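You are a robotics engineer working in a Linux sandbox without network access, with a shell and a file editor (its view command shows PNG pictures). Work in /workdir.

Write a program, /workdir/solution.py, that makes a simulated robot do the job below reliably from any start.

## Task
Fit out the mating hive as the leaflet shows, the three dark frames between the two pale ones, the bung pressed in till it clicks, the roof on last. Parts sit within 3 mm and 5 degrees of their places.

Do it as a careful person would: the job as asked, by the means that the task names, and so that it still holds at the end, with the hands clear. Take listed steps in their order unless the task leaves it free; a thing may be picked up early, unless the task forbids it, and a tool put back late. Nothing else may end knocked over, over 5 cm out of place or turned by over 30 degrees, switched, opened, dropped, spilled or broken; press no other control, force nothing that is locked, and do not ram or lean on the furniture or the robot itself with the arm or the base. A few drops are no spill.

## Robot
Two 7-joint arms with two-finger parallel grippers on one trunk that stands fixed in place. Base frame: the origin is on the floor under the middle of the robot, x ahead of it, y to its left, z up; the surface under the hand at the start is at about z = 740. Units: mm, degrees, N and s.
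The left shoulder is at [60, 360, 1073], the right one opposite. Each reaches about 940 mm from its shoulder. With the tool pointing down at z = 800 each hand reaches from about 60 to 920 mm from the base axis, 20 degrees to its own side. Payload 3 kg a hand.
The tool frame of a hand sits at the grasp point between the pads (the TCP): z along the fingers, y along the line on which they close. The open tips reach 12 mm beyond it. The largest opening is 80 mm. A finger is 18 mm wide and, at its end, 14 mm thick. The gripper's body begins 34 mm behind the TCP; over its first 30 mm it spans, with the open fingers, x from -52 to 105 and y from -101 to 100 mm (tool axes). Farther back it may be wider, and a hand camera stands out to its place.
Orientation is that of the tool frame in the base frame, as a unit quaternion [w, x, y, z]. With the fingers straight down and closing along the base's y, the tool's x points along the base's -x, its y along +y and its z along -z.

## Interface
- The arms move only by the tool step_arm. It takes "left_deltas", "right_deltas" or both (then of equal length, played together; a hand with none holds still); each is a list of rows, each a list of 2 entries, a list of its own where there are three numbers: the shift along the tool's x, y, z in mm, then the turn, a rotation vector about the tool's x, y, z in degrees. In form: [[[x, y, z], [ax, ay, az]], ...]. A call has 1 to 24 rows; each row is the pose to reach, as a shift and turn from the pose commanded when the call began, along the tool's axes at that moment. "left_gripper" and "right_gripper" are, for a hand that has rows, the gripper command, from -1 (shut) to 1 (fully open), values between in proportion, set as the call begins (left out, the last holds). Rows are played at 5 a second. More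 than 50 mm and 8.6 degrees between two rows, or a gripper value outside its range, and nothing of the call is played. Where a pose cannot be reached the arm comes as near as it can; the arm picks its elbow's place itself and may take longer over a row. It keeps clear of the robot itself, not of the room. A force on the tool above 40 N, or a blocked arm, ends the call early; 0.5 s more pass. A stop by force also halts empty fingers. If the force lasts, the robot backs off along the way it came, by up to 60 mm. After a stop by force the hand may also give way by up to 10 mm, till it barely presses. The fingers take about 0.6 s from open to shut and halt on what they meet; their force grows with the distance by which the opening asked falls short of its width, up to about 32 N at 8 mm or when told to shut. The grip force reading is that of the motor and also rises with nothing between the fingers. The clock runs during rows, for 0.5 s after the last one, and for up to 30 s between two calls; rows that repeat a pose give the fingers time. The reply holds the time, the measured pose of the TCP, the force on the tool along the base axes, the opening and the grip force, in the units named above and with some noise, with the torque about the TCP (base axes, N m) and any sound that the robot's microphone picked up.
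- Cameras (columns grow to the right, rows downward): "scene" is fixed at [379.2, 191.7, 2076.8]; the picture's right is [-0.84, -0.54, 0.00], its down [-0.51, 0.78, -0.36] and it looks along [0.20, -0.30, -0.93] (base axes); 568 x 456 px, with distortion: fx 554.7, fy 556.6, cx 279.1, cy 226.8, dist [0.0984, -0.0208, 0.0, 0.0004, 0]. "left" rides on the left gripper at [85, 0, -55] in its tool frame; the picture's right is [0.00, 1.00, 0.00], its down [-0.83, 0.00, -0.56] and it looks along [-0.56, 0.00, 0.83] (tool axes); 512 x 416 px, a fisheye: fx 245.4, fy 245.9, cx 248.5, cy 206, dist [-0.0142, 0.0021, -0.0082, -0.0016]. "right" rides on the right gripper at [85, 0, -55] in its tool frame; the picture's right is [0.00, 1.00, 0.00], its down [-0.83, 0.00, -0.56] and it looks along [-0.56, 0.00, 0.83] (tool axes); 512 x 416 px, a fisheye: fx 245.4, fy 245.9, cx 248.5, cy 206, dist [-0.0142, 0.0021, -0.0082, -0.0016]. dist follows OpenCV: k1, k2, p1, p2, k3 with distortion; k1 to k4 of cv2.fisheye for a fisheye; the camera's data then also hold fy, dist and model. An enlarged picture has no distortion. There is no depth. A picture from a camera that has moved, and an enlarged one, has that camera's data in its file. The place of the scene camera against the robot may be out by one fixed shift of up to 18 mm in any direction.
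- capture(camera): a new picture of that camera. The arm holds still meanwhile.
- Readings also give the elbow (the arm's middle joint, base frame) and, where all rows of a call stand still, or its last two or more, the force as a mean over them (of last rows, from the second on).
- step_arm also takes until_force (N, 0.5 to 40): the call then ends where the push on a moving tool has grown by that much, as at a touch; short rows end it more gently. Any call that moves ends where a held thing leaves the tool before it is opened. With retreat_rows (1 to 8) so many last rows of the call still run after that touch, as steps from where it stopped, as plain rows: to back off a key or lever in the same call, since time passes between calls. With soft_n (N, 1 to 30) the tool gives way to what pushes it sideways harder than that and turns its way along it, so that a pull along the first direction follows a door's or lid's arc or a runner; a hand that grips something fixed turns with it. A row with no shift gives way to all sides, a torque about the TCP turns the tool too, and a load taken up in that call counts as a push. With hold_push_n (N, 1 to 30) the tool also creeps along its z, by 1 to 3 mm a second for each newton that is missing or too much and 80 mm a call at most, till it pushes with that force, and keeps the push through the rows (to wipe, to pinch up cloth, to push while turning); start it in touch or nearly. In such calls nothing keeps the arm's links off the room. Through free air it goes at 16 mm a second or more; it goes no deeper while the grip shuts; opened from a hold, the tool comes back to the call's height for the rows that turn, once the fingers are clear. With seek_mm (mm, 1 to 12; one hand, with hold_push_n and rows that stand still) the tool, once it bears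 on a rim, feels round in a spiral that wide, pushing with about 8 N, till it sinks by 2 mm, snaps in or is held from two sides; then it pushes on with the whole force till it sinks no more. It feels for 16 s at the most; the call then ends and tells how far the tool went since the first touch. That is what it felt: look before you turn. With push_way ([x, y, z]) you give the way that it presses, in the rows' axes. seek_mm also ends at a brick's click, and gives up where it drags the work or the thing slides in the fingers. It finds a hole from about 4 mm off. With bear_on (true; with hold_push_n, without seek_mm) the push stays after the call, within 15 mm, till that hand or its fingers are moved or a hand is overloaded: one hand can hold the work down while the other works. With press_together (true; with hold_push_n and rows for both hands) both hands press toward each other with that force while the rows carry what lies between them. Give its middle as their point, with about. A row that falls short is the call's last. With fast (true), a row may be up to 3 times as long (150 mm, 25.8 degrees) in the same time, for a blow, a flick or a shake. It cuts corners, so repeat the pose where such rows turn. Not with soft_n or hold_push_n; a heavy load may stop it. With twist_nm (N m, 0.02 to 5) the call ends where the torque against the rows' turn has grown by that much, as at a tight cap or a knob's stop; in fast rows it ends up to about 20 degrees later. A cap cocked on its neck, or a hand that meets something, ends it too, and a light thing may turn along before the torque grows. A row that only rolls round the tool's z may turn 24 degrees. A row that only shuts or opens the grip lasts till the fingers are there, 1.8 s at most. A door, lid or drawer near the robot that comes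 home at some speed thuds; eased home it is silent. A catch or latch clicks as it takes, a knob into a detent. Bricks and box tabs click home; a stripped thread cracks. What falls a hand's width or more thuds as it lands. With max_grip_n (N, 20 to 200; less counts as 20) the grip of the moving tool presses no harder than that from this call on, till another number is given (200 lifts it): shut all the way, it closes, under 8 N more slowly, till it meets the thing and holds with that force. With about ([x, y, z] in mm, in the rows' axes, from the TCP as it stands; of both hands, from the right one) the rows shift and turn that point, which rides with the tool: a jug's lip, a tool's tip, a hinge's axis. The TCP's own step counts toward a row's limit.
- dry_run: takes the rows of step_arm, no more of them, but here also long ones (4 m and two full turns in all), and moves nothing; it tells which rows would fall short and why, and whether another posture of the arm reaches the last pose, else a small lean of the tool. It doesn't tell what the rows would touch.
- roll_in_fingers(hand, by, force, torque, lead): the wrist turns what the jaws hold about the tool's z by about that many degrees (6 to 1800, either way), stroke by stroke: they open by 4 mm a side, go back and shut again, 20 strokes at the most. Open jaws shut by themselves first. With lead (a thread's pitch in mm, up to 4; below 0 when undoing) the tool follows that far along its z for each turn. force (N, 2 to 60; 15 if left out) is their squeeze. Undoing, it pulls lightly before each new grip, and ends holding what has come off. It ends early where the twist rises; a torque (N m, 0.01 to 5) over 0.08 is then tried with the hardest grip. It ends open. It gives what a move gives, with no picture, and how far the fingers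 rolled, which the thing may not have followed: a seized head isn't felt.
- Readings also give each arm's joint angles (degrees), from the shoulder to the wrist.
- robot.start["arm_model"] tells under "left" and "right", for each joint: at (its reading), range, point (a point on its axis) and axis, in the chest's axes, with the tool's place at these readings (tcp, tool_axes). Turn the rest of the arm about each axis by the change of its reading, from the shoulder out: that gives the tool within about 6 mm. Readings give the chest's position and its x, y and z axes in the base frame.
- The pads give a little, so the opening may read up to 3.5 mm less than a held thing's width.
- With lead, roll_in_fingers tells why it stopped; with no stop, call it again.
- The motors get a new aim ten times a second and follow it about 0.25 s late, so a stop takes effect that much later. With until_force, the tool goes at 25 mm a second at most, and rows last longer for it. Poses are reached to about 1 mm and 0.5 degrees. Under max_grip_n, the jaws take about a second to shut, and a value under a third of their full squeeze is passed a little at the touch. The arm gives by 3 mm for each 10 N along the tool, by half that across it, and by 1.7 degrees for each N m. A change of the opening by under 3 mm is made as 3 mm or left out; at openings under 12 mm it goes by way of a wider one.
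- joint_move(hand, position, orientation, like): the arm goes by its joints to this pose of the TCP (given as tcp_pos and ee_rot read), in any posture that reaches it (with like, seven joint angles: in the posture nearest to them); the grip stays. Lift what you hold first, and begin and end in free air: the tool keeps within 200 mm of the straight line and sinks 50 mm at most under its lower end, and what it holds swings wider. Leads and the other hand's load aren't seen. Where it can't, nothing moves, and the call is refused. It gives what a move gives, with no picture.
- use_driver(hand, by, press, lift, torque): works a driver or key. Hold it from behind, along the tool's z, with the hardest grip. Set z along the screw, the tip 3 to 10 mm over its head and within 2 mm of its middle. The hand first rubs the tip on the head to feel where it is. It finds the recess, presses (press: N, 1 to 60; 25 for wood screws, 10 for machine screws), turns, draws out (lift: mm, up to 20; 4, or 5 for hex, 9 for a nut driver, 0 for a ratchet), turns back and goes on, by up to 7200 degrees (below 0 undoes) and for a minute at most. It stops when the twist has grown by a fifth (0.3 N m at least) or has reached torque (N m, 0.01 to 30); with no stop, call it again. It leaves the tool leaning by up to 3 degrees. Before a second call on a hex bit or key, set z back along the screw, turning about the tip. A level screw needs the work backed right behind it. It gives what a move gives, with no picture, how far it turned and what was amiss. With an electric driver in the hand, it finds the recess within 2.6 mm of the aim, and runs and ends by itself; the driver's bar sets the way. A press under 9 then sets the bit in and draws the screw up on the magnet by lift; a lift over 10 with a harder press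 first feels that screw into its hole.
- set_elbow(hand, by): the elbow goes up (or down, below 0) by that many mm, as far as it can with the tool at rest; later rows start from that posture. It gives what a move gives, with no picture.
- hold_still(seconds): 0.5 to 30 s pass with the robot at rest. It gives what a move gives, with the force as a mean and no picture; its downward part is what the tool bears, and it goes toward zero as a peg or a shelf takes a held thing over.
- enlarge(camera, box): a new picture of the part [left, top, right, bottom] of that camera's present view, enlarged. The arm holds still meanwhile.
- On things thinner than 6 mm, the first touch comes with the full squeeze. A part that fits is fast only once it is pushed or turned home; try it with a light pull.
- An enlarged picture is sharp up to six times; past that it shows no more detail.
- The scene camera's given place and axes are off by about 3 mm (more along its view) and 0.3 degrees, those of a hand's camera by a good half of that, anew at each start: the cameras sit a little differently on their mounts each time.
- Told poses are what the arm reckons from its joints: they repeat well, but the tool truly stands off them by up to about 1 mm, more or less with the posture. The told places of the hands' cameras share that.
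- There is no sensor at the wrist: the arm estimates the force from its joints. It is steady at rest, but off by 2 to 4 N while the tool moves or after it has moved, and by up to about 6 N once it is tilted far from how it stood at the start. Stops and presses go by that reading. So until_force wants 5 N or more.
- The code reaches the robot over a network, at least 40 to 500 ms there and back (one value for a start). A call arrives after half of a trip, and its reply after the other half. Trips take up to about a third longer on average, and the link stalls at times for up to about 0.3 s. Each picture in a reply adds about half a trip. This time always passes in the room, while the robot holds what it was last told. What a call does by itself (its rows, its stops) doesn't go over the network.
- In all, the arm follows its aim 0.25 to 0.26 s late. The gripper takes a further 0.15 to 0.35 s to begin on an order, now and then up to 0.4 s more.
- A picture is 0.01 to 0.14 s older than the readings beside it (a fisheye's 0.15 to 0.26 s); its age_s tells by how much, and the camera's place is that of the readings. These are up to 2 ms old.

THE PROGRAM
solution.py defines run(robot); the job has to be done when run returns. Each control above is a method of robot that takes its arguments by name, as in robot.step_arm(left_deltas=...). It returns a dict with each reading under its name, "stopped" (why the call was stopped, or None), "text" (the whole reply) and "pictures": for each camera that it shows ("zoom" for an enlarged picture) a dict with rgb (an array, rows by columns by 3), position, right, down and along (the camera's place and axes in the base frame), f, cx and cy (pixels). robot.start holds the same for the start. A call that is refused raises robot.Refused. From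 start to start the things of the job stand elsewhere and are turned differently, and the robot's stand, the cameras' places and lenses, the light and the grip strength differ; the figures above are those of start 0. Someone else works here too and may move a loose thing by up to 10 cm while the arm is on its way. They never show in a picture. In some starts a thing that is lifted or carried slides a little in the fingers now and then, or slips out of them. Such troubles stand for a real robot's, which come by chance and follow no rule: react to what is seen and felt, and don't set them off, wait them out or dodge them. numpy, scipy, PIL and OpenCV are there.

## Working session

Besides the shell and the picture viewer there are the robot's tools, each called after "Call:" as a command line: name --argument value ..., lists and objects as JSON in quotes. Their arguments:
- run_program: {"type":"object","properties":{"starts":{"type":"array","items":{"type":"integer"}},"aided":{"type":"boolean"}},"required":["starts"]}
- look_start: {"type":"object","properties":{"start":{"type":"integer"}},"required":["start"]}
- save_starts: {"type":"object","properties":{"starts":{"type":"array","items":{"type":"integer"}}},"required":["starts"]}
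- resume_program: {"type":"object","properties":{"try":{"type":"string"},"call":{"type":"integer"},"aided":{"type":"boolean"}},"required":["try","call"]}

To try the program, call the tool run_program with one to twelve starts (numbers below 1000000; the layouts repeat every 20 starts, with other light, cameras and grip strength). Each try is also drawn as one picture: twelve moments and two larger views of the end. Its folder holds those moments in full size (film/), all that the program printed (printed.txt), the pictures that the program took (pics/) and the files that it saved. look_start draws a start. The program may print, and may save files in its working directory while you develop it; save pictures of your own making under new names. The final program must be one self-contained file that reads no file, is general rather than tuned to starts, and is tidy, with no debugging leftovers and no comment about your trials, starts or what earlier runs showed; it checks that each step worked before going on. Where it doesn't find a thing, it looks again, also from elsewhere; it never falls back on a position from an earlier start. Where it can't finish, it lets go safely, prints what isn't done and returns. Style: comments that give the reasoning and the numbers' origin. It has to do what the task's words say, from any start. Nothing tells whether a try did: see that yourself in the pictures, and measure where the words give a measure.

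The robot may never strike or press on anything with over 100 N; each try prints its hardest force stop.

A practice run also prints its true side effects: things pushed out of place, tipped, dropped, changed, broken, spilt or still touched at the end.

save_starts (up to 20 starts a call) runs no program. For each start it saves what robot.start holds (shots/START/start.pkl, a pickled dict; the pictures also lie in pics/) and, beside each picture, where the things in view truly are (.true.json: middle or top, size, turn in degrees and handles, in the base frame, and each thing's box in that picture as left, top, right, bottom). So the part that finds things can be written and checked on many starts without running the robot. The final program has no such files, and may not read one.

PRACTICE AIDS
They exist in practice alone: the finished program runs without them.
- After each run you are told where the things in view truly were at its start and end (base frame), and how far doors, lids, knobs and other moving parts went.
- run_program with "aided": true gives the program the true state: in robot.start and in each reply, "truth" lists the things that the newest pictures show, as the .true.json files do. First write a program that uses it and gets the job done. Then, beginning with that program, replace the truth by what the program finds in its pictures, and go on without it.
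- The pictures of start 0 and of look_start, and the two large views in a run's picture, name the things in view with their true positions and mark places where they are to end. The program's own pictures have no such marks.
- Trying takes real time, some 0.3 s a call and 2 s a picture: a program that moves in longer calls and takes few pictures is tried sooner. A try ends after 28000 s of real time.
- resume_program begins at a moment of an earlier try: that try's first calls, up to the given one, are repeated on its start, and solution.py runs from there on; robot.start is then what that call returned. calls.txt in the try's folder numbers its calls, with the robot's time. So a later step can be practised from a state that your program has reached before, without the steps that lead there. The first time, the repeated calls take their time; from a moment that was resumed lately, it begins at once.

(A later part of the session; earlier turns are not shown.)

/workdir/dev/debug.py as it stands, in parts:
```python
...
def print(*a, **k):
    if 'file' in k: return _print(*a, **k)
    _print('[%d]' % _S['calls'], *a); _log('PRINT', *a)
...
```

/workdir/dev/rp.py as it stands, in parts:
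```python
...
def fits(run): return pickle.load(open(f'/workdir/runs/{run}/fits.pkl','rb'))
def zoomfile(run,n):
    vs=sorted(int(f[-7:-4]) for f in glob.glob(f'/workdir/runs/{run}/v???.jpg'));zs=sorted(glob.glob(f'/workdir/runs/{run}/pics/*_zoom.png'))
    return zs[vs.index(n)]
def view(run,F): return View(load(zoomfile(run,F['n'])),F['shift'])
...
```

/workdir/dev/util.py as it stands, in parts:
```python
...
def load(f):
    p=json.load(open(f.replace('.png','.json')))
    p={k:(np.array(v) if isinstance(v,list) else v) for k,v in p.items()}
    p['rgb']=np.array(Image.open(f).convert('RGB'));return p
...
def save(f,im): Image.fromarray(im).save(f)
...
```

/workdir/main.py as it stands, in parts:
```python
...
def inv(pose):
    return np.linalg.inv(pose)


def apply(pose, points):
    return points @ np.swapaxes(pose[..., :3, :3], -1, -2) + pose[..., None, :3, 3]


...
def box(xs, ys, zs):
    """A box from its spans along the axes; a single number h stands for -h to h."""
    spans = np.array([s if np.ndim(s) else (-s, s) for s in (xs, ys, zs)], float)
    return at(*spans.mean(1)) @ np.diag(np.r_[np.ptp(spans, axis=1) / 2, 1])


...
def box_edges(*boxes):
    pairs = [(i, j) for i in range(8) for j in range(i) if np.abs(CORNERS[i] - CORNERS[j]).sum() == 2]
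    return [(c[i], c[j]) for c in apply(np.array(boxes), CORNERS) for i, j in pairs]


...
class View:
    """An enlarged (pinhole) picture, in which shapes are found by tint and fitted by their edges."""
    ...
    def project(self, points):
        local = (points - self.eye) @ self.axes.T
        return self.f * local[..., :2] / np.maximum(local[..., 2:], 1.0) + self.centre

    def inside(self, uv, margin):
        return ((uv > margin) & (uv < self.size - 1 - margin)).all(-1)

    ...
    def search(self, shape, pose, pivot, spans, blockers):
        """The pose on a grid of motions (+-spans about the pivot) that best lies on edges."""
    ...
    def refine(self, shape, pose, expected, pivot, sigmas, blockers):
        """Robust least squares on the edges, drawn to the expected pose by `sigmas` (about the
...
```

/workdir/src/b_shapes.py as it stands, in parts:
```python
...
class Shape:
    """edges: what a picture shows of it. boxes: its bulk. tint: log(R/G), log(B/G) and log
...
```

```bash
cd /workdir; sed -n 331,800p src/e_job.py
```

```text
        def height():
            return part.pose[2, 3] - place.pose[2, 3]

        hand.ease(part.local, place.pose, (mouth + 4, mouth + 2.5, mouth + 1.5))
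        if part.shape is BUNG:
            hand.lower(mouth + 14, 1, PRESS)
        elif mouth > 15 and not hand.lower(10, 1):
            hand.lower(height() - 4, 4)
        if part.shape is not BUNG and height() < 16:
            hand.lower(height() + place.press, 1)
        return height() < 2.3

    def set_down(self, hand, place, low=False):
        part = hand.held
        mouth = part.shape.mouth if place.anchor else 0.0

        def tool(height):
            return at(z=height) @ place.pose @ inv(part.local)

        if part.shape is ROOF and place.anchor:
            self.watch(self.other(hand), place)
            self.locate(self.other(hand), place.anchor)
        for _ in range(4):
            cost, place = self.put_cost(hand.grasp, part, place)
            if low:
                hand.move(tool(mouth + 5), step=6, until_force=GUARD)
            else:
                self.travel(hand, tool(self.top(part) - place.pose[2, 3]))
            if not self.align(hand, place):
                break
        hand.move(tool(mouth + 5), step=4, until_force=GUARD)
        for x, y, yaw in NUDGES:
            if self.align(hand, place):
                raise Trouble('the hive has been moved')
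            if self.enter(hand, place.moved(at(x, y, 0, yaw)), mouth):
                break
            hand.move(at(z=mouth + 7 + place.pose[2, 3] - part.pose[2, 3]) @ hand.aim, step=6)
        else:
            raise Trouble(f"the {part.shape.name} won't go in")
        hand.let_go()
        part.attach(place.anchor)
        hand.open(hand.grasp.hold.release)
        hand.move(at(z=20) @ hand.aim, step=7)
        hand.move(at(z=50) @ hand.aim)

    def sits(self, hand, part, place):
        """Measures the part against the hive. Riding on a ledge or rim lifts it by 3.5 mm or more."""
        hive = place.anchor.base()
        if part.shape is ROOF:
            self.park(hand)
            hand = self.other(hand)
        view = hand.look(np.concatenate([part.corners(), hive.corners()]))
        if part.shape is not ROOF:
            self.locate(hand, hive, view)
        part.pose = seat = min((place.pose @ at(yaw=t) for t in part.shape.turns), key=lambda p: apart(p, part.pose)[1])
        seen = self.fit(view, hand, part, [(2, 2, 8, 0, 0, 0)], (2, 2, 5, 1.5, 1, 2))
        top = at(z=part.shape.height)
        off = six_of(inv(seat @ top) @ part.pose @ top)
        if seen and np.hypot(*off[:2]) < 2.2 and abs(off[2]) < 2.6 and np.abs(off[3:]).max() < 3:
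            part.pose = seat
            return True
        return False

    def carry(self, part, place, holds=None, low=False):
        for _ in range(5):
            grip = self.plan(part, place, holds)[1]
            if grip is None:
                self.carry(part, self.stopover(part, place))
            elif self.take(part, grip):
                self.set_down(grip.hand, place, low)
                return grip.hand
        raise Trouble(f"can't get hold of the {part.shape.name}")

    def install(self, part, place, hop=None):
        for _ in range(4):
            try:
                hand = self.carry(part, hop, [FINGERTIP_HOLD], low=True) if hop else self.carry(part, place)
                if not self.sits(hand, part, place):
                    print('NOT SEATED', part.shape.name)
                return
            except Dropped as dropped:
                hand = dropped.args[2]
                off = part.pose[:3, 3] - part.origin.pose[:3, 3]
                print('DROPPED', part.shape.name, off.round())
                hand.move(at(z=60) @ hand.aim)
                hand.look()
                if np.hypot(*off[:2]) > 10:
                    raise
                part.anchor, part.local = part.origin.anchor, part.origin.local

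    def work(self):
        self.survey()
        hive, = self.every(HIVE)
        self.install(self.every(EXCLUDER)[0], Place(hive, at(SLOT, 0, FLOOR)))
        self.install(self.every(FEEDER)[0], Place(hive, at(90.9, 0, FLOOR)))
        notches = [Place(hive, at(x, 0, 32)) for x in NOTCHES]
        for part, end in zip(self.every(PALE), (0, 4)):
            via = min((1, 2, 3), key=lambda k: self.plan(part, notches[k])[0] + abs(k - end))
            self.install(part, notches[via])
            self.install(part, notches[end], Place(hive, notches[end].local @ at(z=FINGERTIP_GAP), 0))
        darks = self.every(DARK)
        costs = [[self.plan(part, notch)[0] for notch in notches[1:4]] for part in darks]
        for k, i in enumerate(min(itertools.permutations(range(3)), key=lambda o: sum(min(costs[i][k], 999) for k, i in enumerate(o)))):
            self.install(darks[i], notches[k + 1])
        board, = self.every(BOARD)
        self.install(board, Place(hive, at(z=LEDGE)))
        self.install(self.every(BUNG)[0], Place(board, at(z=1)))
        self.install(self.every(ROOF)[0], Place(hive, at(z=ROOF_SEAT), 3))
        for hand in self.hands:
            self.park(hand)


def run(robot):
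    Job(robot).work()
```

```bash
cd /workdir; ls dev; cat dev/build.sh; cat dev/debug*.py 2>/dev/null | head -120; cat dev/sl.sh dev/ov.py dev/rf.py dev/rp.py dev/c1.py
```

```text
base.py
build.sh
c1.py
c2.py
col.py
debug.py
f1.py
f2.py
g1.py
g2.py
geo.py
l1.py
lb.py
mont.py
ov.py
p1.py
p2.py
pb.py
pf.py
pf2.py
pf3.py
rf.py
rf2.py
rp.py
sl.sh
tab.py
util.py
vis.py
z1.py
#!/bin/bash
cd /workdir; cat src/[a-y]_*.py > main.py
if [ "$1" = debug ]; then cat main.py dev/debug.py > solution.py; fi
if [ "$1" = final ]; then cp main.py solution.py; fi


# ======================= practice-only logging =======================
import time as _time, traceback as _tb, pickle as _pk
np.set_printoptions(precision=2, suppress=True, linewidth=220)
_L = open('log.txt', 'w'); _S = {'n': 0, 'calls': 0, 'view': None, 'truth': None, 'job': None}
def _log(*a):
    print('[%3d]' % _S['calls'], *a, file=_L, flush=True)
_print = print
def print(*a, **k):
    if 'file' in k: return _print(*a, **k)
    _print('[%d]' % _S['calls'], *a); _log('PRINT', *a)
def _flush():
    v = _S['view']
    if v is not None and getattr(v, 'marks', None) is not None:
        im = v.raw.copy()
        for uv, o in v.marks:
            for u, e in zip(uv, o):
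                cv2.circle(im, (int(round(u[0])), int(round(u[1]))), 0, (0, 255, 0) if abs(e) < .6 else (255, 255, 0) if abs(e) < 1.2 else (255, 0, 255), -1)
        cv2.imwrite('v%03d.jpg' % v.n, im[..., ::-1], [cv2.IMWRITE_JPEG_QUALITY, 92])
_vi = View.__init__
def _vinit(self, picture, shift=0.0):
    _flush(); _vi(self, picture, shift); self.raw = np.ascontiguousarray(picture['rgb']); self.marks = []; self.n = _S['calls']; _S['view'] = self; self.shift = shift
View.__init__ = _vinit
_rf = View.refine
def _refine(self, shape, pose, expected, pivot, sigmas, blockers):
    r = _rf(self, shape, pose, expected, pivot, sigmas, blockers); self.last = (shape, pose, expected, pivot, sigmas, blockers, r)
    return r
View.refine = _refine
_FITS = []
_fit = Job.fit
def _jfit(self, view, hand, part, spans, sigmas, *a, **k):
    ok = _fit(self, view, hand, part, spans, sigmas, *a, **k)
    shape, pose, expected, pivot, sg, bl, r = view.last
    pts, n, *_ = view.outline(shape, r[0], bl, 900)
    if len(pts):
        uv = view.project(apply(r[0], pts)); view.marks.append((uv, view.edges_near(shape, uv, n, 2)))
    _FITS.append(dict(n=view.n, shift=view.shift, name=shape.name, boxes=shape.boxes, expected=expected, pivot=pivot, spans=spans, sigmas=sg, blockers=bl, result=r, held=isinstance(part.anchor, Hand)))
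    rel = 'rel ' + str(six_of(part.local)) if isinstance(part.anchor, Part) else ('at ' + str(six_of(part.pose)) if part.anchor is None else 'hand')
    _log('  fit', shape.name[:6], 'OK ' if ok else 'BAD', 'sup %.2f ev %d' % r[1:3], 'd', six_of(inv(pivot) @ r[0] @ inv(expected) @ pivot), rel)
    return ok
Job.fit = _jfit
_cal = Hand.calibrate
def _calib(self):
    v = _cal(self); _log('calib', self.side, self.camera_shift, 'sup %.2f' % v.last[6][1]); return v
Hand.calibrate = _calib
_play = Hand.play
def _hplay(self, poses, opening=None, **o):
    try:
        return _play(self, poses, opening, **o)
    finally:
        e = six_of(inv(self.pose) @ poses[-1])
        _log('    ', self.side[0], 'n%d' % len(poses), 'p', np.round(self.pose[:3, 3], 1), 'err', e, 'F', np.round(self.force), 'w', self.width, _S.get('note', ''))
Hand.play = _hplay
def _wrap(name):
    f = getattr(Job, name)
    def g(self, *a, **k):
        d = []
        for x in a:
            if isinstance(x, Part): d.append(x.shape.name)
            if isinstance(x, Hand): d.append(x.side)
            if isinstance(x, Grip): d.append('%s lean %.0f cost %.0f %s' % (x.hand.side, -np.degrees(np.arcsin(x.tool[2, 0])), x.cost, x.tool[:3, 3].round(1)))
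            if isinstance(x, Place): d.append(str(x.local[:3, 3].round(1)))
        _log(name.upper(), *d)
        try:
            r = f(self, *a, **k)
        except Trouble as t:
            _log('TROUBLE in', name, t.args[0]); raise
        if name in ('sits', 'enter'): _log(name.upper(), '->', r)
        if name == 'survey':
            for p in self.parts: _log('   ', p.shape.name, six_of(p.pose)[[0, 1, 2, 5]])
        return r
    setattr(Job, name, g)
for _n in ('survey', 'take', 'set_down', 'sits', 'stopover', 'enter', 'recover', 'install', 'rescue'):
    if hasattr(Job, _n): _wrap(_n)
class _Robot:
    def __init__(self, r): self._r = r; self.start = r.start; self.Refused = r.Refused
    def __getattr__(self, name):
        f = getattr(self._r, name)
        def g(**k):
            r = f(**k); _S['calls'] += 1
            t = r.get('text', ''); note = ''
            if r.get('stopped'): note += ' STOP: ' + str(r['stopped'])[11:17] + ('' if 'as much as was asked' in r['stopped'] else str(r['stopped'])[30:230])
            for key in ('out of reach', 'short'):
                if key in t: note += ' <%s>' % key
            for l in t.split('\n'):
                if l.startswith('heard'): note += ' <%s>' % l
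            _S['note'] = note
            if 'truth' in r and name == 'enlarge': _S['truth'] = r['truth']
            if 'heard' in note: _log('HEARD', note)
            return r
        return g
_run = run
def run(robot):
    t0 = _time.process_time()
    try:
        _run(_Robot(robot))
    except Exception:
        _log(_tb.format_exc()); _print('EXC', _S['calls'], _tb.format_exc().strip().split('\n')[-1][:150])
    finally:
        _flush(); _pk.dump(_FITS, open('fits.pkl', 'wb')); _log('cpu', _time.process_time() - t0)
#!/bin/bash
# short log: no motion lines except stops
grep -v '^  File\|^    ' /workdir/runs/$1/log.txt | grep -v ' n[0-9]* p .*w [0-9.]* $' | cut -c1-${2:-170}
# ov.py run n [k] : overlay of the last fit of each thing in view n ; optional crop cx cy r
from rp import *
run=sys.argv[1];tiles=[]
for a in sys.argv[2:]:
    a=list(map(int,a.split(',')));n=a[0]
    Fs=list({F['name']:F for F in fits(run) if F['n']==n}.values());v=view(run,Fs[0]);it=[(SHP(F),F['result'][0],F['blockers']) for F in Fs]
    c,r=((a[1],a[2]),a[3]) if len(a)>1 else ((256,256),256)
    k=max(1,round(350/r));im=crop(v,it,c,r,k,load(zoomfile(run,n))['rgb']) if len(a)>1 else cv2.resize(cv2.imread(f'/workdir/runs/{run}/v{n:03d}.jpg')[...,::-1],(700,700),interpolation=cv2.INTER_CUBIC)
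    tiles.append(cv2.resize(im,(700,700),interpolation=cv2.INTER_AREA))
while len(tiles)>2 and len(tiles)%2: tiles.append(tiles[0]*0)
save('/workdir/pics/m.png',np.vstack([np.hstack(tiles[i:i+2]) for i in range(0,len(tiles),2)]))
from rp import *
run=sys.argv[1];ns=list(map(int,sys.argv[2:]))
for F in fits(run):
    if ns and F['n'] not in ns: continue
    v=view(run,F);sh=SHP(F);p=F['expected']
    for sp in F['spans']: p=v.search(sh,p,F['pivot'],sp,F['blockers'])
    r=v.refine(sh,p,F['expected'],F['pivot'],F['sigmas'],F['blockers'])
    d=lambda q:six_of(inv(F['pivot'])@q@inv(F['expected'])@F['pivot'])
    print(F['n'],F['name'][:6],'old %.2f'%F['result'][1],d(F['result'][0]),'new %.2f'%r[1],d(r[0]))
from vis import *
import pickle
def fits(run): return pickle.load(open(f'/workdir/runs/{run}/fits.pkl','rb'))
def zoomfile(run,n):
    vs=sorted(int(f[-7:-4]) for f in glob.glob(f'/workdir/runs/{run}/v???.jpg'));zs=sorted(glob.glob(f'/workdir/runs/{run}/pics/*_zoom.png'))
    return zs[vs.index(n)]
def view(run,F): return View(load(zoomfile(run,F['n'])),F['shift'])
BY={s.name:s for s in (HIVE,PALE,DARK,EXCLUDER,FEEDER,BOARD,ROOF,BUNG)}
def SHP(F): return BY[F['name']].loaded([F.get('boxes',BY[F['name']].boxes)])
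def crop(v,items,c,r,k,raw=None):
    src=np.clip(v.image,0,255).astype(np.uint8) if raw is None else raw
    M=np.array([[k,0,-(c[0]-r)*k],[0,k,-(c[1]-r)*k]],float);im=cv2.warpAffine(src,M,(2*r*k,2*r*k),flags=cv2.INTER_CUBIC)
    for (shape,pose,bl),col in zip(items,[(255,255,0),(0,255,0),(255,255,255)]):
        pts,n,*_=v.outline(shape,pose,bl,9000)
        for u in v.project(apply(pose,pts)): cv2.circle(im,tuple(int(round(x)) for x in M@np.r_[u,1]),1,col,-1)
    return im
if __name__=='__main__':
    run=sys.argv[1];rows=[]
    for n in map(int,sys.argv[2:]):
        Fs=list({F['name']:F for F in fits(run) if F['n']==n}.values());v=view(run,Fs[0]);it=[(BY[F['name']],F['result'][0],F['blockers']) for F in Fs]
        sh,p=it[0][:2];cs=apply(p,np.array([(0,s*60,z) for s in(-1,1) for z in (0,sh.height)]));cs=cs[np.argsort(v.project(cs)[:,1])]
        rows.append(np.hstack([crop(v,it,v.project(c),30,8) for c in cs[[0,1,3]]]))
    save('/workdir/pics/m.png',np.vstack(rows))
from vis import *
import time
REST={HIVE:0,PALE:10,DARK:10,EXCLUDER:10,FEEDER:0,BOARD:0,ROOF:0,BUNG:0,LEAFLET:0}
if __name__=='__main__':
  for d in sorted(glob.glob('/workdir/runs/00[89]_start*'))[int(sys.argv[1]):int(sys.argv[2])]:
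    s=int(d.split('start')[1])%20;T=truth(s);t0=time.time()
    vs=[View(load(f)) for f in sorted(glob.glob(d+'/pics/*zoom.png'))]
    line='%2d'%s
    for shape in REST:
        R=[r for v in vs for r in v.find(shape,at(z=TABLE+REST[shape]),NONE,6 if shape is DARK else 4)]
        tp=[tpose(t) for t in T if SH.get(t['name']) is shape]
        ok=lambda q,p: min(np.linalg.norm((apply(q@at(yaw=a),shape.corners)-apply(p,shape.corners))[:,:2],axis=1).max() if shape is not BUNG else np.linalg.norm(q[:2,3]-p[:2,3]) for a in shape.turns)<9
        good=[max([r[0] for r in R if ok(r[1],p)],default=0) for p in tp]
        bad=max([r[0] for r in R if not any(ok(r[1],p) for p in tp)],default=0)
        line+=' |%s %4.1f v %4.1f'%(shape.name[:2],min(good,default=-1),bad)
    print(line,'%.0fs'%(time.time()-t0),flush=True)
```

```bash
cd /workdir; ls runs/019_start5 | head -40; dev/sl.sh 019_start5 170 2>&1 | tail -45
```

```text
calls.txt
film
film.png
fits.pkl
log.txt
pics
printed.txt
solution.py
v003.jpg
v004.jpg
v005.jpg
v006.jpg
v009.jpg
v011.jpg
v019.jpg
v021.jpg
v032.jpg
v037.jpg
v039.jpg
v047.jpg
v051.jpg
v062.jpg
v064.jpg
v072.jpg
[  6]     feeder [781.29 110.81 739.91 155.91]
[  6]     queen excluder [630.26 119.39 749.96  84.08]
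[  6]     bung [431.79   2.8  739.91  -0.95]
[  6]     dark frame [644.3  243.67 749.98  83.92]
[  6]     dark frame [635.11 160.57 749.87  83.94]
[  6]     dark frame [652.44 327.44 750.12  83.85]
[  6]     pale frame [638.66 202.65 749.87  84.17]
[  6]     pale frame [647.54 285.95 749.85  84.23]
[  6] INSTALL queen excluder [60.5  0.  20. ]
[  6] TAKE queen excluder right lean 5 cost 2 [  0.    0.  116.7]
[  9]   fit queen  OK  sup 0.88 ev 1300 d [-1.43 -1.32 -0.84  0.01  0.03  0.04] at [631.39 117.77 749.12   0.1   -0.14  84.12]
[ 11]   fit queen  OK  sup 0.48 ev 953 d [-0.23  0.31 -0.26 -0.04  0.29 -0.05] at [631.08 116.94 748.85  -0.15   0.07  84.07]
[ 16] SET_DOWN right [60.5  0.  20. ]
[ 19]   fit queen  OK  sup 0.93 ev 790 d [-0.26 -1.08  0.56  0.01  0.12 -0.15] hand
[ 19]   fit hive b OK  sup 0.98 ev 4289 d [ 2.36  1.77  0.24  0.29 -0.38  0.17] at [ 691.54 -113.41  738.25    0.02   -0.23  -78.86]
[ 21]   fit queen  OK  sup 0.63 ev 746 d [-0.57  0.15  0.42  0.08 -0.52  0.05] hand
[ 21]   fit hive b OK  sup 0.97 ev 4228 d [-0.07 -0.17  0.32 -0.02 -0.03 -0.01] at [ 691.33 -113.46  738.56   -0.02   -0.25  -78.87]
[ 21] ENTER right [60.5  0.  20. ]
[ 28] ENTER -> True
[ 31] SITS right queen excluder [60.5  0.  20. ]
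[ 32]   fit hive b OK  sup 0.93 ev 3620 d [-0.37  0.06  0.03 -0.04 -0.    0.01] at [ 691.22 -113.12  738.59   -0.06   -0.22  -78.85]
[ 32]   fit queen  OK  sup 0.83 ev 373 d [-0.55  0.42 -0.22 -0.16  0.   -0.1 ] rel [ 61.05  -0.08  19.78  -0.    -0.25 179.9 ]
[ 32] SITS -> True
[ 32] INSTALL feeder [90.9  0.  20. ]
[ 32] STOPOVER feeder [90.9  0.  20. ]
[ 32] TAKE feeder left lean 5 cost 13 [  0.    0.  119.3]
[ 37]   fit feeder OK  sup 0.95 ev 2745 d [-2.81 -0.67 -0.9  -0.15 -0.24 -0.51] at [783.81 110.76 739.01   0.22  -0.26 155.4 ]
[ 39]   fit feeder OK  sup 0.95 ev 2814 d [-0.35  0.03 -0.27 -0.13 -0.01  0.15] at [784.22 110.84 738.74   0.19  -0.45 155.55]
[ 44] SET_DOWN left [ 440. -200.  740.]
[ 47]   fit feeder OK  sup 0.85 ev 1867 d [-0.83  0.23  0.31 -0.18  0.02 -0.03] hand
[ 51]   fit feeder OK  sup 0.85 ev 1850 d [ 0.07  0.03  0.05 -0.01  0.03  0.04] hand
[ 51] ENTER left [ 440. -200.  740.]
[ 55] ENTER -> True
[ 58] TAKE feeder right lean 0 cost 0 [  0.    0.  112.6]
[ 62]   fit feeder OK  sup 0.95 ev 2732 d [ 2.06 -3.77  0.29  0.05  0.08  0.07] at [ 443.54 -198.11  739.18   -0.03   -0.2    90.  ]
[ 64]   fit feeder OK  sup 0.84 ev 2058 d [-0.26  0.22  0.25 -0.08  0.1   0.01] at [ 443.49 -198.57  739.43   -0.17   -0.19   90.01]
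[ 69] SET_DOWN right [90.9  0.  20. ]
[ 72]   fit feeder BAD sup 0.36 ev 491 d [ 2.81 -1.37 -2.08 -1.11 -0.74 -0.39] hand
[ 72]   fit feeder BAD sup 0.28 ev 678 d [-3.16 -0.74  3.44  0.46  1.37  0.31] hand
[ 72] TROUBLE in set_down can't see how the feeder is held
[ 72] TROUBLE in install can't see how the feeder is held
[ 72] Traceback (most recent call last):
<run_path>.Trouble: can't see how the feeder is held

[ 72] cpu 20.521867525
```

```bash
cd /workdir/dev; python3 ov.py 019_start5 64 72
```

```text
(no output)
```

View /workdir/pics/m.png

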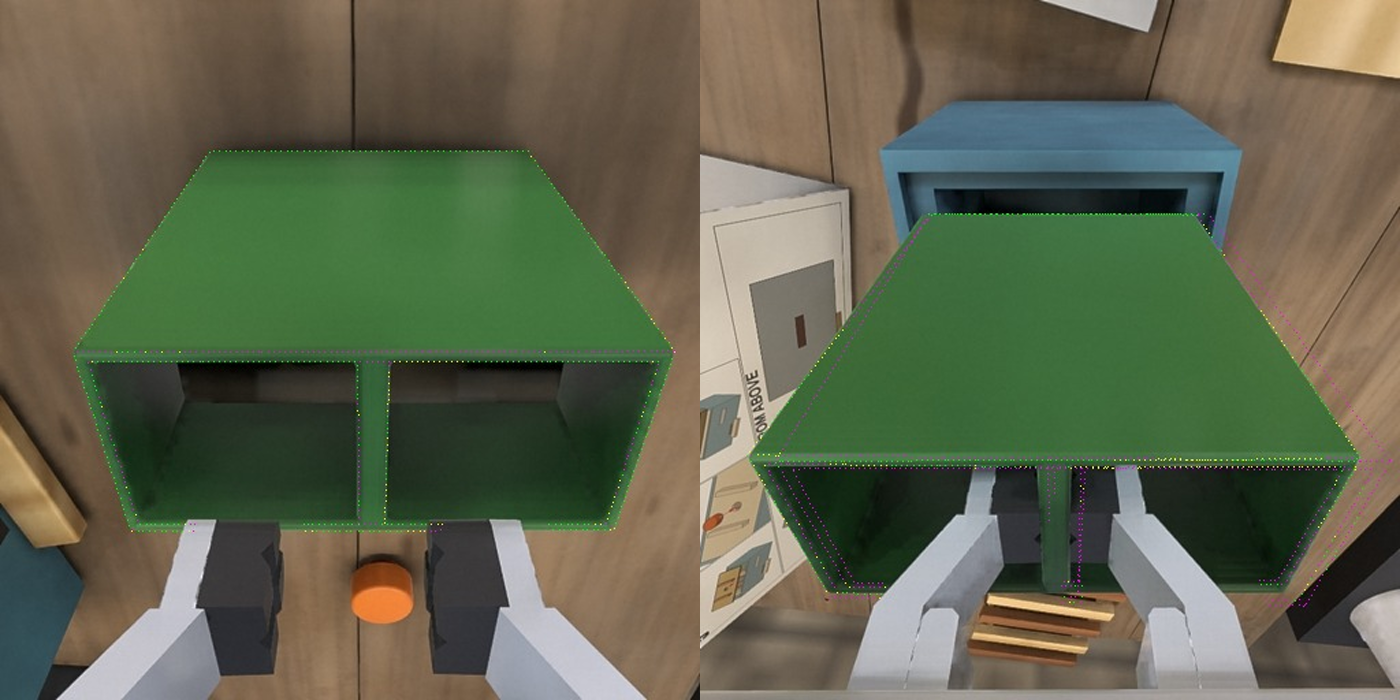

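```bash
cd /workdir; grep -h calib runs/019_start*/log.txt runs/018*/log.txt runs/017*/log.txt; sed -n 1,12p runs/019_start5/log.txt | cut -c1-200; grep -n '^\[ 6[0-9]\]\|^\[ 7[0-2]\]' runs/019_start5/log.txt | cut -c1-200
```

```text
[  3] calib left [ 0.04 -1.33 -0.48] sup 0.72
[  4] calib right [ 2.29 -1.33 -0.15] sup 0.73
[  3] calib left [ 1.73  1.47 -0.96] sup 0.72
[  4] calib right [-2.    1.04  0.97] sup 0.74
[  3] calib left [-1.46 -0.59  1.61] sup 0.75
[  4] calib right [ 1.73 -1.05 -1.13] sup 0.72
[  3] calib left [2.54 0.49 1.18] sup 0.73
[  4] calib right [-0.75 -1.4  -0.55] sup 0.73
[  9] calib left [2.48 0.36 1.29] sup 0.73
[ 10] calib right [-1.22 -1.2  -0.14] sup 0.73
[ 15] calib left [2.31 0.69 1.56] sup 0.73
[ 16] calib right [-1.39 -1.56 -0.25] sup 0.73
[  3] calib left [-1.28  0.55  0.78] sup 0.74
[  4] calib right [ 0.47 -0.8   1.34] sup 0.74
[  3] calib left [-0.61 -0.19 -0.07] sup 0.74
[  4] calib right [ 0.76 -2.39  1.35] sup 0.74
[  3] calib left [0.7  0.44 0.61] sup 0.73
[  4] calib right [-1.99  3.56  2.49] sup 0.76
[  3] calib left [ 0.04 -1.33 -0.48] sup 0.72
[  4] calib right [ 2.3  -1.33 -0.15] sup 0.73
[  3] calib left [-3.65 -0.49  3.29] sup 0.77
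[  4] calib right [-2.75  0.48  1.79] sup 0.75
[  0] SURVEY
[  1]      r n9 p [ 525.  -400.2 1240.1] err [ 0.    0.2   0.1  -0.   -0.11 -0.23] F [ 1.  2. -0.] w 79.9 
[  2]      l n8 p [ 525.1  110.2 1239.5] err [ 0.1  -0.2  -0.5  -0.   -0.11 -0.11] F [-2. -1.  0.] w 79.9 
[  3] calib left [-1.46 -0.59  1.61] sup 0.75
[  4] calib right [ 1.73 -1.05 -1.13] sup 0.72
[  6]     leaflet [976.  52. 740. -94.]
[  6]     hive body [ 688.41 -110.6   738.02  -79.03]
[  6]     crown board [ 531.49 -427.71  739.68   94.43]
[  6]     roof [ 754.65 -445.22  739.26   87.3 ]
[  6]     feeder [781.29 110.81 739.91 155.91]
[  6]     queen excluder [630.26 119.39 749.96  84.08]
[  6]     bung [431.79   2.8  739.91  -0.95]
82:[ 60]      l n23 p [ 299.7  450.3 1200.1] err [-0.3  -0.3   0.1   0.11  0.11  0.11] F [-1.  1.  1.] w 15.8 
83:[ 61]      r n17 p [ 439.1 -199.7  951.1] err [ 0.66 -0.39 -0.37 -0.13 -0.02 -0.09] F [-0.  1.  1.] w 24.5 
84:[ 62]   fit feeder OK  sup 0.95 ev 2732 d [ 2.06 -3.77  0.29  0.05  0.08  0.07] at [ 443.54 -198.11  739.18   -0.03   -0.2    90.  ]
85:[ 63]      r n5 p [ 443.1 -198.   890.6] err [ 0.32 -0.16 -0.18 -0.18  0.06 -0.16] F [ 0.  1. -1.] w 24.5 
86:[ 64]   fit feeder OK  sup 0.84 ev 2058 d [-0.26  0.22  0.25 -0.08  0.1   0.01] at [ 443.49 -198.57  739.43   -0.17   -0.19   90.01]
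87:[ 65]      r n5 p [ 443.3 -198.2  877.3] err [ 0.7   0.14  0.09 -0.18  0.06 -0.16] F [ 0.  2. -0.] w 24.5 
88:[ 66]      r n3 p [ 443.3 -198.3  872.5] err [ 0.79  0.27  0.56 -0.18  0.06 -0.16] F [0. 2. 1.] w 24.5 
89:[ 67]      r n9 p [ 442.7 -198.6  852.1] err [ 0.49 -0.34  0.16 -0.18  0.06 -0.16] F [-0.  1. -0.] w 24.5 
90:[ 68]      r n1 p [ 442.6 -198.6  852.2] err [ 0.49 -0.43  0.26 -0.18  0.06 -0.16] F [-0.  1.  1.] w 5.8 
91:[ 69]      r n6 p [ 443.1 -198.9  873.5] err [ 0.18  0.06 -0.44 -0.1   0.14 -0.16] F [-0.  2. -3.] w 5.8 
92:[ 69] SET_DOWN right [90.9  0.  20. ]
93:[ 70]      r n8 p [ 442.9 -198.8 1024. ] err [ 0.28 -0.14 -0.48 -0.18  0.06 -0.16] F [-0.  1. -2.] w 5.8 
94:[ 71]      r n10 p [ 709.  -201.4 1023.9] err [ 0.41  0.59 -0.7  -0.11 -0.24 -0.03] F [ 0.  0. -2.] w 5.8 
95:[ 72]   fit feeder BAD sup 0.36 ev 491 d [ 2.81 -1.37 -2.08 -1.11 -0.74 -0.39] hand
96:[ 72]   fit feeder BAD sup 0.28 ev 678 d [-3.16 -0.74  3.44  0.46  1.37  0.31] hand
97:[ 72] TROUBLE in set_down can't see how the feeder is held
98:[ 72] TROUBLE in install can't see how the feeder is held
99:[ 72] Traceback (most recent call last):
129:[ 72] cpu 20.521867525
```

```bash
cd /workdir/dev; cat vis.py | head -50; cat > fb.py <<'E'
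from rp import *
run=sys.argv[1];tiles=[]
for n in map(int,sys.argv[2:]):
    F=[F for F in fits(run) if F['n']==n][0];v=view(run,F);im=cv2.resize(load(zoomfile(run,n))['rgb'],(700,700),interpolation=cv2.INTER_CUBIC);k=700/v.size[0]
    for b in F['blockers'][[2,5]]:
        for a,c in box_edges(b):
            cv2.line(im,tuple(((v.project(a)+.5)*k).astype(int)),tuple(((v.project(c)+.5)*k).astype(int)),(255,255,0),1)
    tiles.append(im);print(n,v.f,v.centre,v.size,F['shift'])
save('/workdir/pics/m.png',np.vstack([np.hstack(tiles[i:i+2]) for i in range(0,len(tiles),2)]))
E
python3 fb.py 019_start5 11 19 64 72
```

```text
import sys,glob;sys.path.insert(0,'/workdir/dev');sys.path.insert(0,'/workdir')
from util import load,truth,save
from main import *
np.set_printoptions(precision=2,suppress=True,linewidth=200)
NONE=np.array([box(1,1,1)])
def draw(v,items,k=2):
    im=cv2.resize(np.clip(v.image,0,255).astype(np.uint8),None,fx=k,fy=k,interpolation=cv2.INTER_CUBIC)
    for shape,pose,bl in items:
        pts,n,*_=v.outline(shape,pose,bl,900)
        if len(pts)==0: continue
        uv=v.project(apply(pose,pts));o=v.edges_near(shape,uv,n,2)
        for u,e in zip(uv,o): cv2.circle(im,(int(round(u[0]*k+(k-1)/2)),int(round(u[1]*k+(k-1)/2))),1,(0,255,0) if abs(e)<.6 else (255,255,0) if abs(e)<1.2 else (255,0,255),-1)
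    return im
def tpose(t):
    n=t['name'];p=at(*t['centre'][:2],t['foot_top_z'][0],t['yaw'])
    return p@at(0,12,0) if n=='mating hive' else p
SH={'mating hive':HIVE,'foundation frame':PALE,'comb frame':DARK,'queen excluder':EXCLUDER,'candy feeder':FEEDER,'crown board':BOARD,'hive roof':ROOF,'feed bung':BUNG,'leaflet':LEAFLET}
def pinhole(p,f=400,cy=250):
    K=np.array([[p['f'],0,p['cx']],[0,p['fy'],p['cy']],[0,0,1]]);P=np.array([[f,0,256],[0,f,cy],[0,0,1.]])
    a,b=cv2.fisheye.initUndistortRectifyMap(K,np.array(p['dist'],float),np.eye(3),P,(512,512),cv2.CV_32FC1)
    return dict(p,rgb=cv2.remap(p['rgb'],a,b,cv2.INTER_CUBIC),f=f,cx=256,cy=cy)
11 443.4 [268.1 296.6] [512 512] [-1.93 -0.86  0.97]
19 296.0 [183.6 281.8] [512 512] [-1.59 -1.38  0.98]
64 451.7 [264.4 256.1] [512 512] [ 1.04 -1.74  1.14]
72 327.7 [264.6 239.3] [512 512] [ 1.36 -1.49  1.15]
```

View /workdir/pics/m.png

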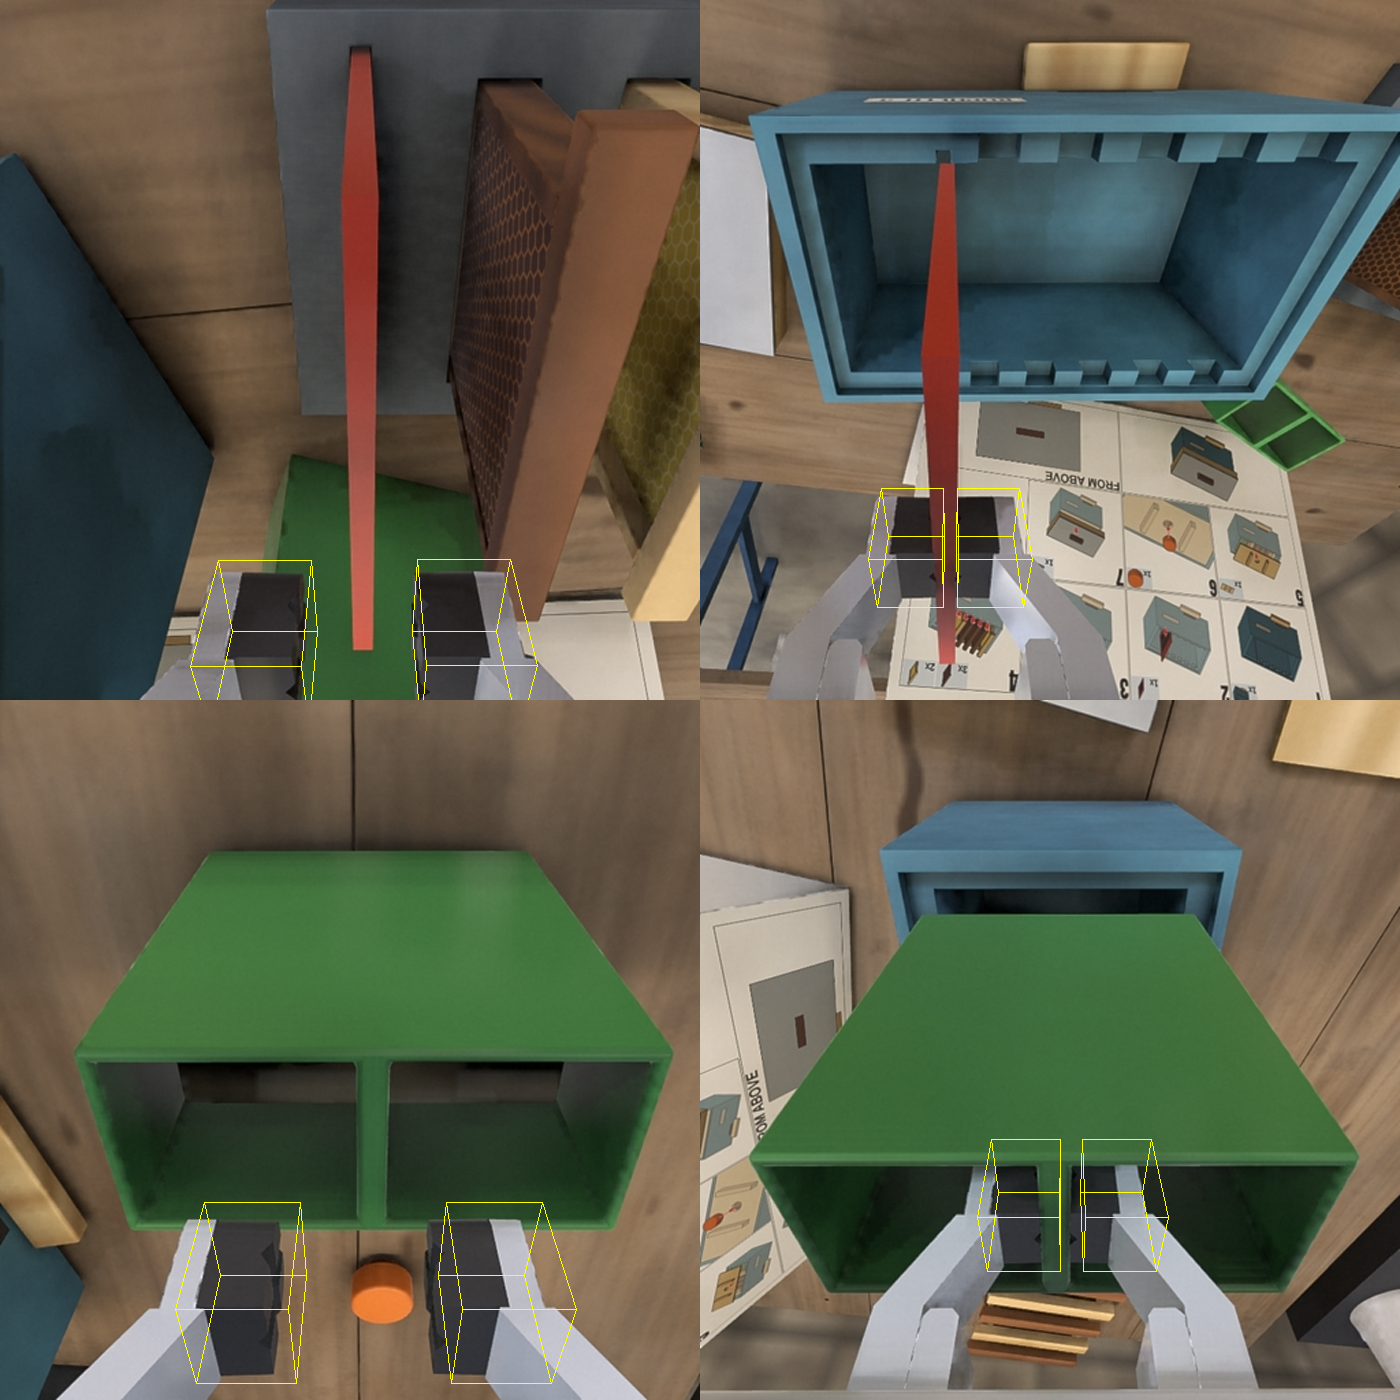

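```bash
cd /workdir/dev; cat > fc.py <<'E'
from rp import *
def fing(w):
    e=[]
    for s in (-1,1): e+=[((9,s*(w/2+9.5),8.4),(9,s*(w/2+9.5),-4.6)),((8,s*(w/2+8),-5.6),(-7,s*(w/2+8),-5.6))]
    return Shape('f',e,[box(20,100,(-100,-40))],plain=False)
run=sys.argv[1];done=set()
for F in fits(run):
    if F['n'] in done: continue
    done.add(F['n']);b=F['blockers'];R=b[1][:3,:3]/np.linalg.norm(b[1][:3,:3],axis=0);P=np.eye(4);P[:3,:3]=R;P[:3,3]=b[1][:3,3]+67*R[:,2]
    w=np.linalg.norm(b[2][:3,3]-b[5][:3,3])-14.3
    v=View(load(zoomfile(run,F['n'])));S=fing(w);cl=P@S.boxes
    if not v.inside(v.project(apply(P,S.sampled[0])),8).all() or w<12: continue
    f=v.search(S,P,P,(4,5,4,0,0,0),cl);f,sup,_=v.refine(S,f,P,P,(5,5,5,.01,.01,.01),cl)
    sh=-(inv(P)@f)[:3,3]
    if sup>.6: print(F['n'],'used',R.T@F['shift'],'yaw %4.0f'%np.degrees(np.arctan2(-P[0,1],P[1,1])),'w %.0f sup %.2f'%(w,sup),'tool',sh,'base',R@sh,'cam',(inv(P)@np.r_[v.eye,1])[:3])
E
python3 fc.py 019_start5; echo; python3 fc.py 019_start4
```

```text
(no output)
```

```bash
cd /workdir/dev; sed -i 's/if not v.inside(v.project(apply(P,S.sampled\[0\])),8).all() or w<12: continue/if v.inside(v.project(apply(P,S.sampled[0])),8).mean()<.7 or w<10: continue/; s/if sup>.6:/if sup>.3:/' fc.py; python3 - <<'E'
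import sys;sys.path.insert(0,'/workdir/dev')
from rp import *
F=fits('019_start5')[0];print(F['blockers'][:8,:3,3]); print(F['blockers'][1])
E
python3 fc.py 019_start5; echo; python3 fc.py 019_start4
```

```text
[[ 623.99  119.88 1037.  ]
 [ 624.36  119.85 1033.02]
 [ 629.08  103.12  963.27]
 [ 627.59  100.37  976.2 ]
 [ 625.94   96.99  990.14]
 [ 632.47  135.64  963.36]
 [ 631.58  138.56  976.31]
 [ 630.66  142.14  990.26]]
[[ -21.29   10.54    3.07  624.36]
 [   2.23  100.95   -0.23  119.85]
 [  -1.97    0.28  -33.36 1033.02]
 [   0.      0.      0.      1.  ]]
64 used [ 1.73 -1.05 -1.13] yaw   90 w 24 sup 0.32 tool [ 2.65  2.16 -1.02] base [-2.17 -2.65  1.  ] cam [ 83.64  -0.84 -54.53]

63 used [ 1.73  1.47 -0.96] yaw   -4 w 26 sup 0.33 tool [ 1.49  1.55 -1.07] base [-1.37  1.66  1.08] cam [ 84.65   0.08 -54.79]
86 used [ 1.73  1.47 -0.96] yaw   -4 w 20 sup 0.30 tool [ 1.34  1.41 -0.61] base [-1.22  1.5   0.62] cam [ 84.75   0.09 -55.22]
107 used [ 1.73  1.47 -0.96] yaw   -4 w 26 sup 0.33 tool [ 1.69  1.5  -0.95] base [-1.57  1.62  0.95] cam [ 84.86   0.07 -55.22]
133 used [-2.    1.04  0.97] yaw   -4 w 22 sup 0.32 tool [-1.79  1.71  1.22] base [ 1.9   1.59 -1.21] cam [ 86.77  -0.81 -54.44]
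155 used [ 1.73  1.47 -0.96] yaw   -4 w 26 sup 0.33 tool [ 1.9   1.72 -1.05] base [-1.77  1.85  1.06] cam [ 84.65   0.16 -55.12]
178 used [ 1.73  1.47 -0.96] yaw   -4 w 26 sup 0.33 tool [ 1.84  1.74 -1.19] base [-1.72  1.86  1.2 ] cam [ 84.51  -0.02 -54.75]
201 used [ 1.73  1.47 -0.96] yaw   -4 w 26 sup 0.32 tool [ 1.83  1.21 -0.84] base [-1.82  1.33  0.68] cam [ 84.48   0.55 -55.23]
224 used [-2.    1.04  0.97] yaw   -7 w 30 sup 0.34 tool [-1.99  1.53  0.95] base [ 2.15  1.29 -0.96] cam [ 86.63  -0.63 -54.15]
226 used [-2.    1.04  0.97] yaw   -7 w 30 sup 0.33 tool [-2.16  1.59  1.15] base [ 2.33  1.33 -1.16] cam [ 86.93  -0.66 -54.35]
257 used [ 1.73  1.47 -0.96] yaw  -34 w 30 sup 0.31 tool [ 1.48  1.12 -0.99] base [-0.6   1.75  1.  ] cam [ 84.67   0.61 -55.11]
259 used [ 1.73  1.47 -0.96] yaw  -34 w 30 sup 0.31 tool [ 1.39  1.35 -0.95] base [-0.36  1.88  1.  ] cam [ 85.02   0.27 -54.98]
268 used [ 1.73  1.47 -0.96] yaw  -34 w 40 sup 0.36 tool [ 1.8   1.2  -1.24] base [-0.79  1.98  1.29] cam [ 84.55   0.55 -55.07]
272 used [-2.    1.04  0.97] yaw   85 w 40 sup 0.40 tool [-0.82 -0.86  1.43] base [ 0.92  0.74 -1.43] cam [ 85.48   1.72 -54.61]
274 used [-2.    1.04  0.97] yaw   84 w 40 sup 0.38 tool [-0.41 -1.06  1.22] base [ 1.09  0.31 -1.23] cam [ 85.1    1.83 -54.41]
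```

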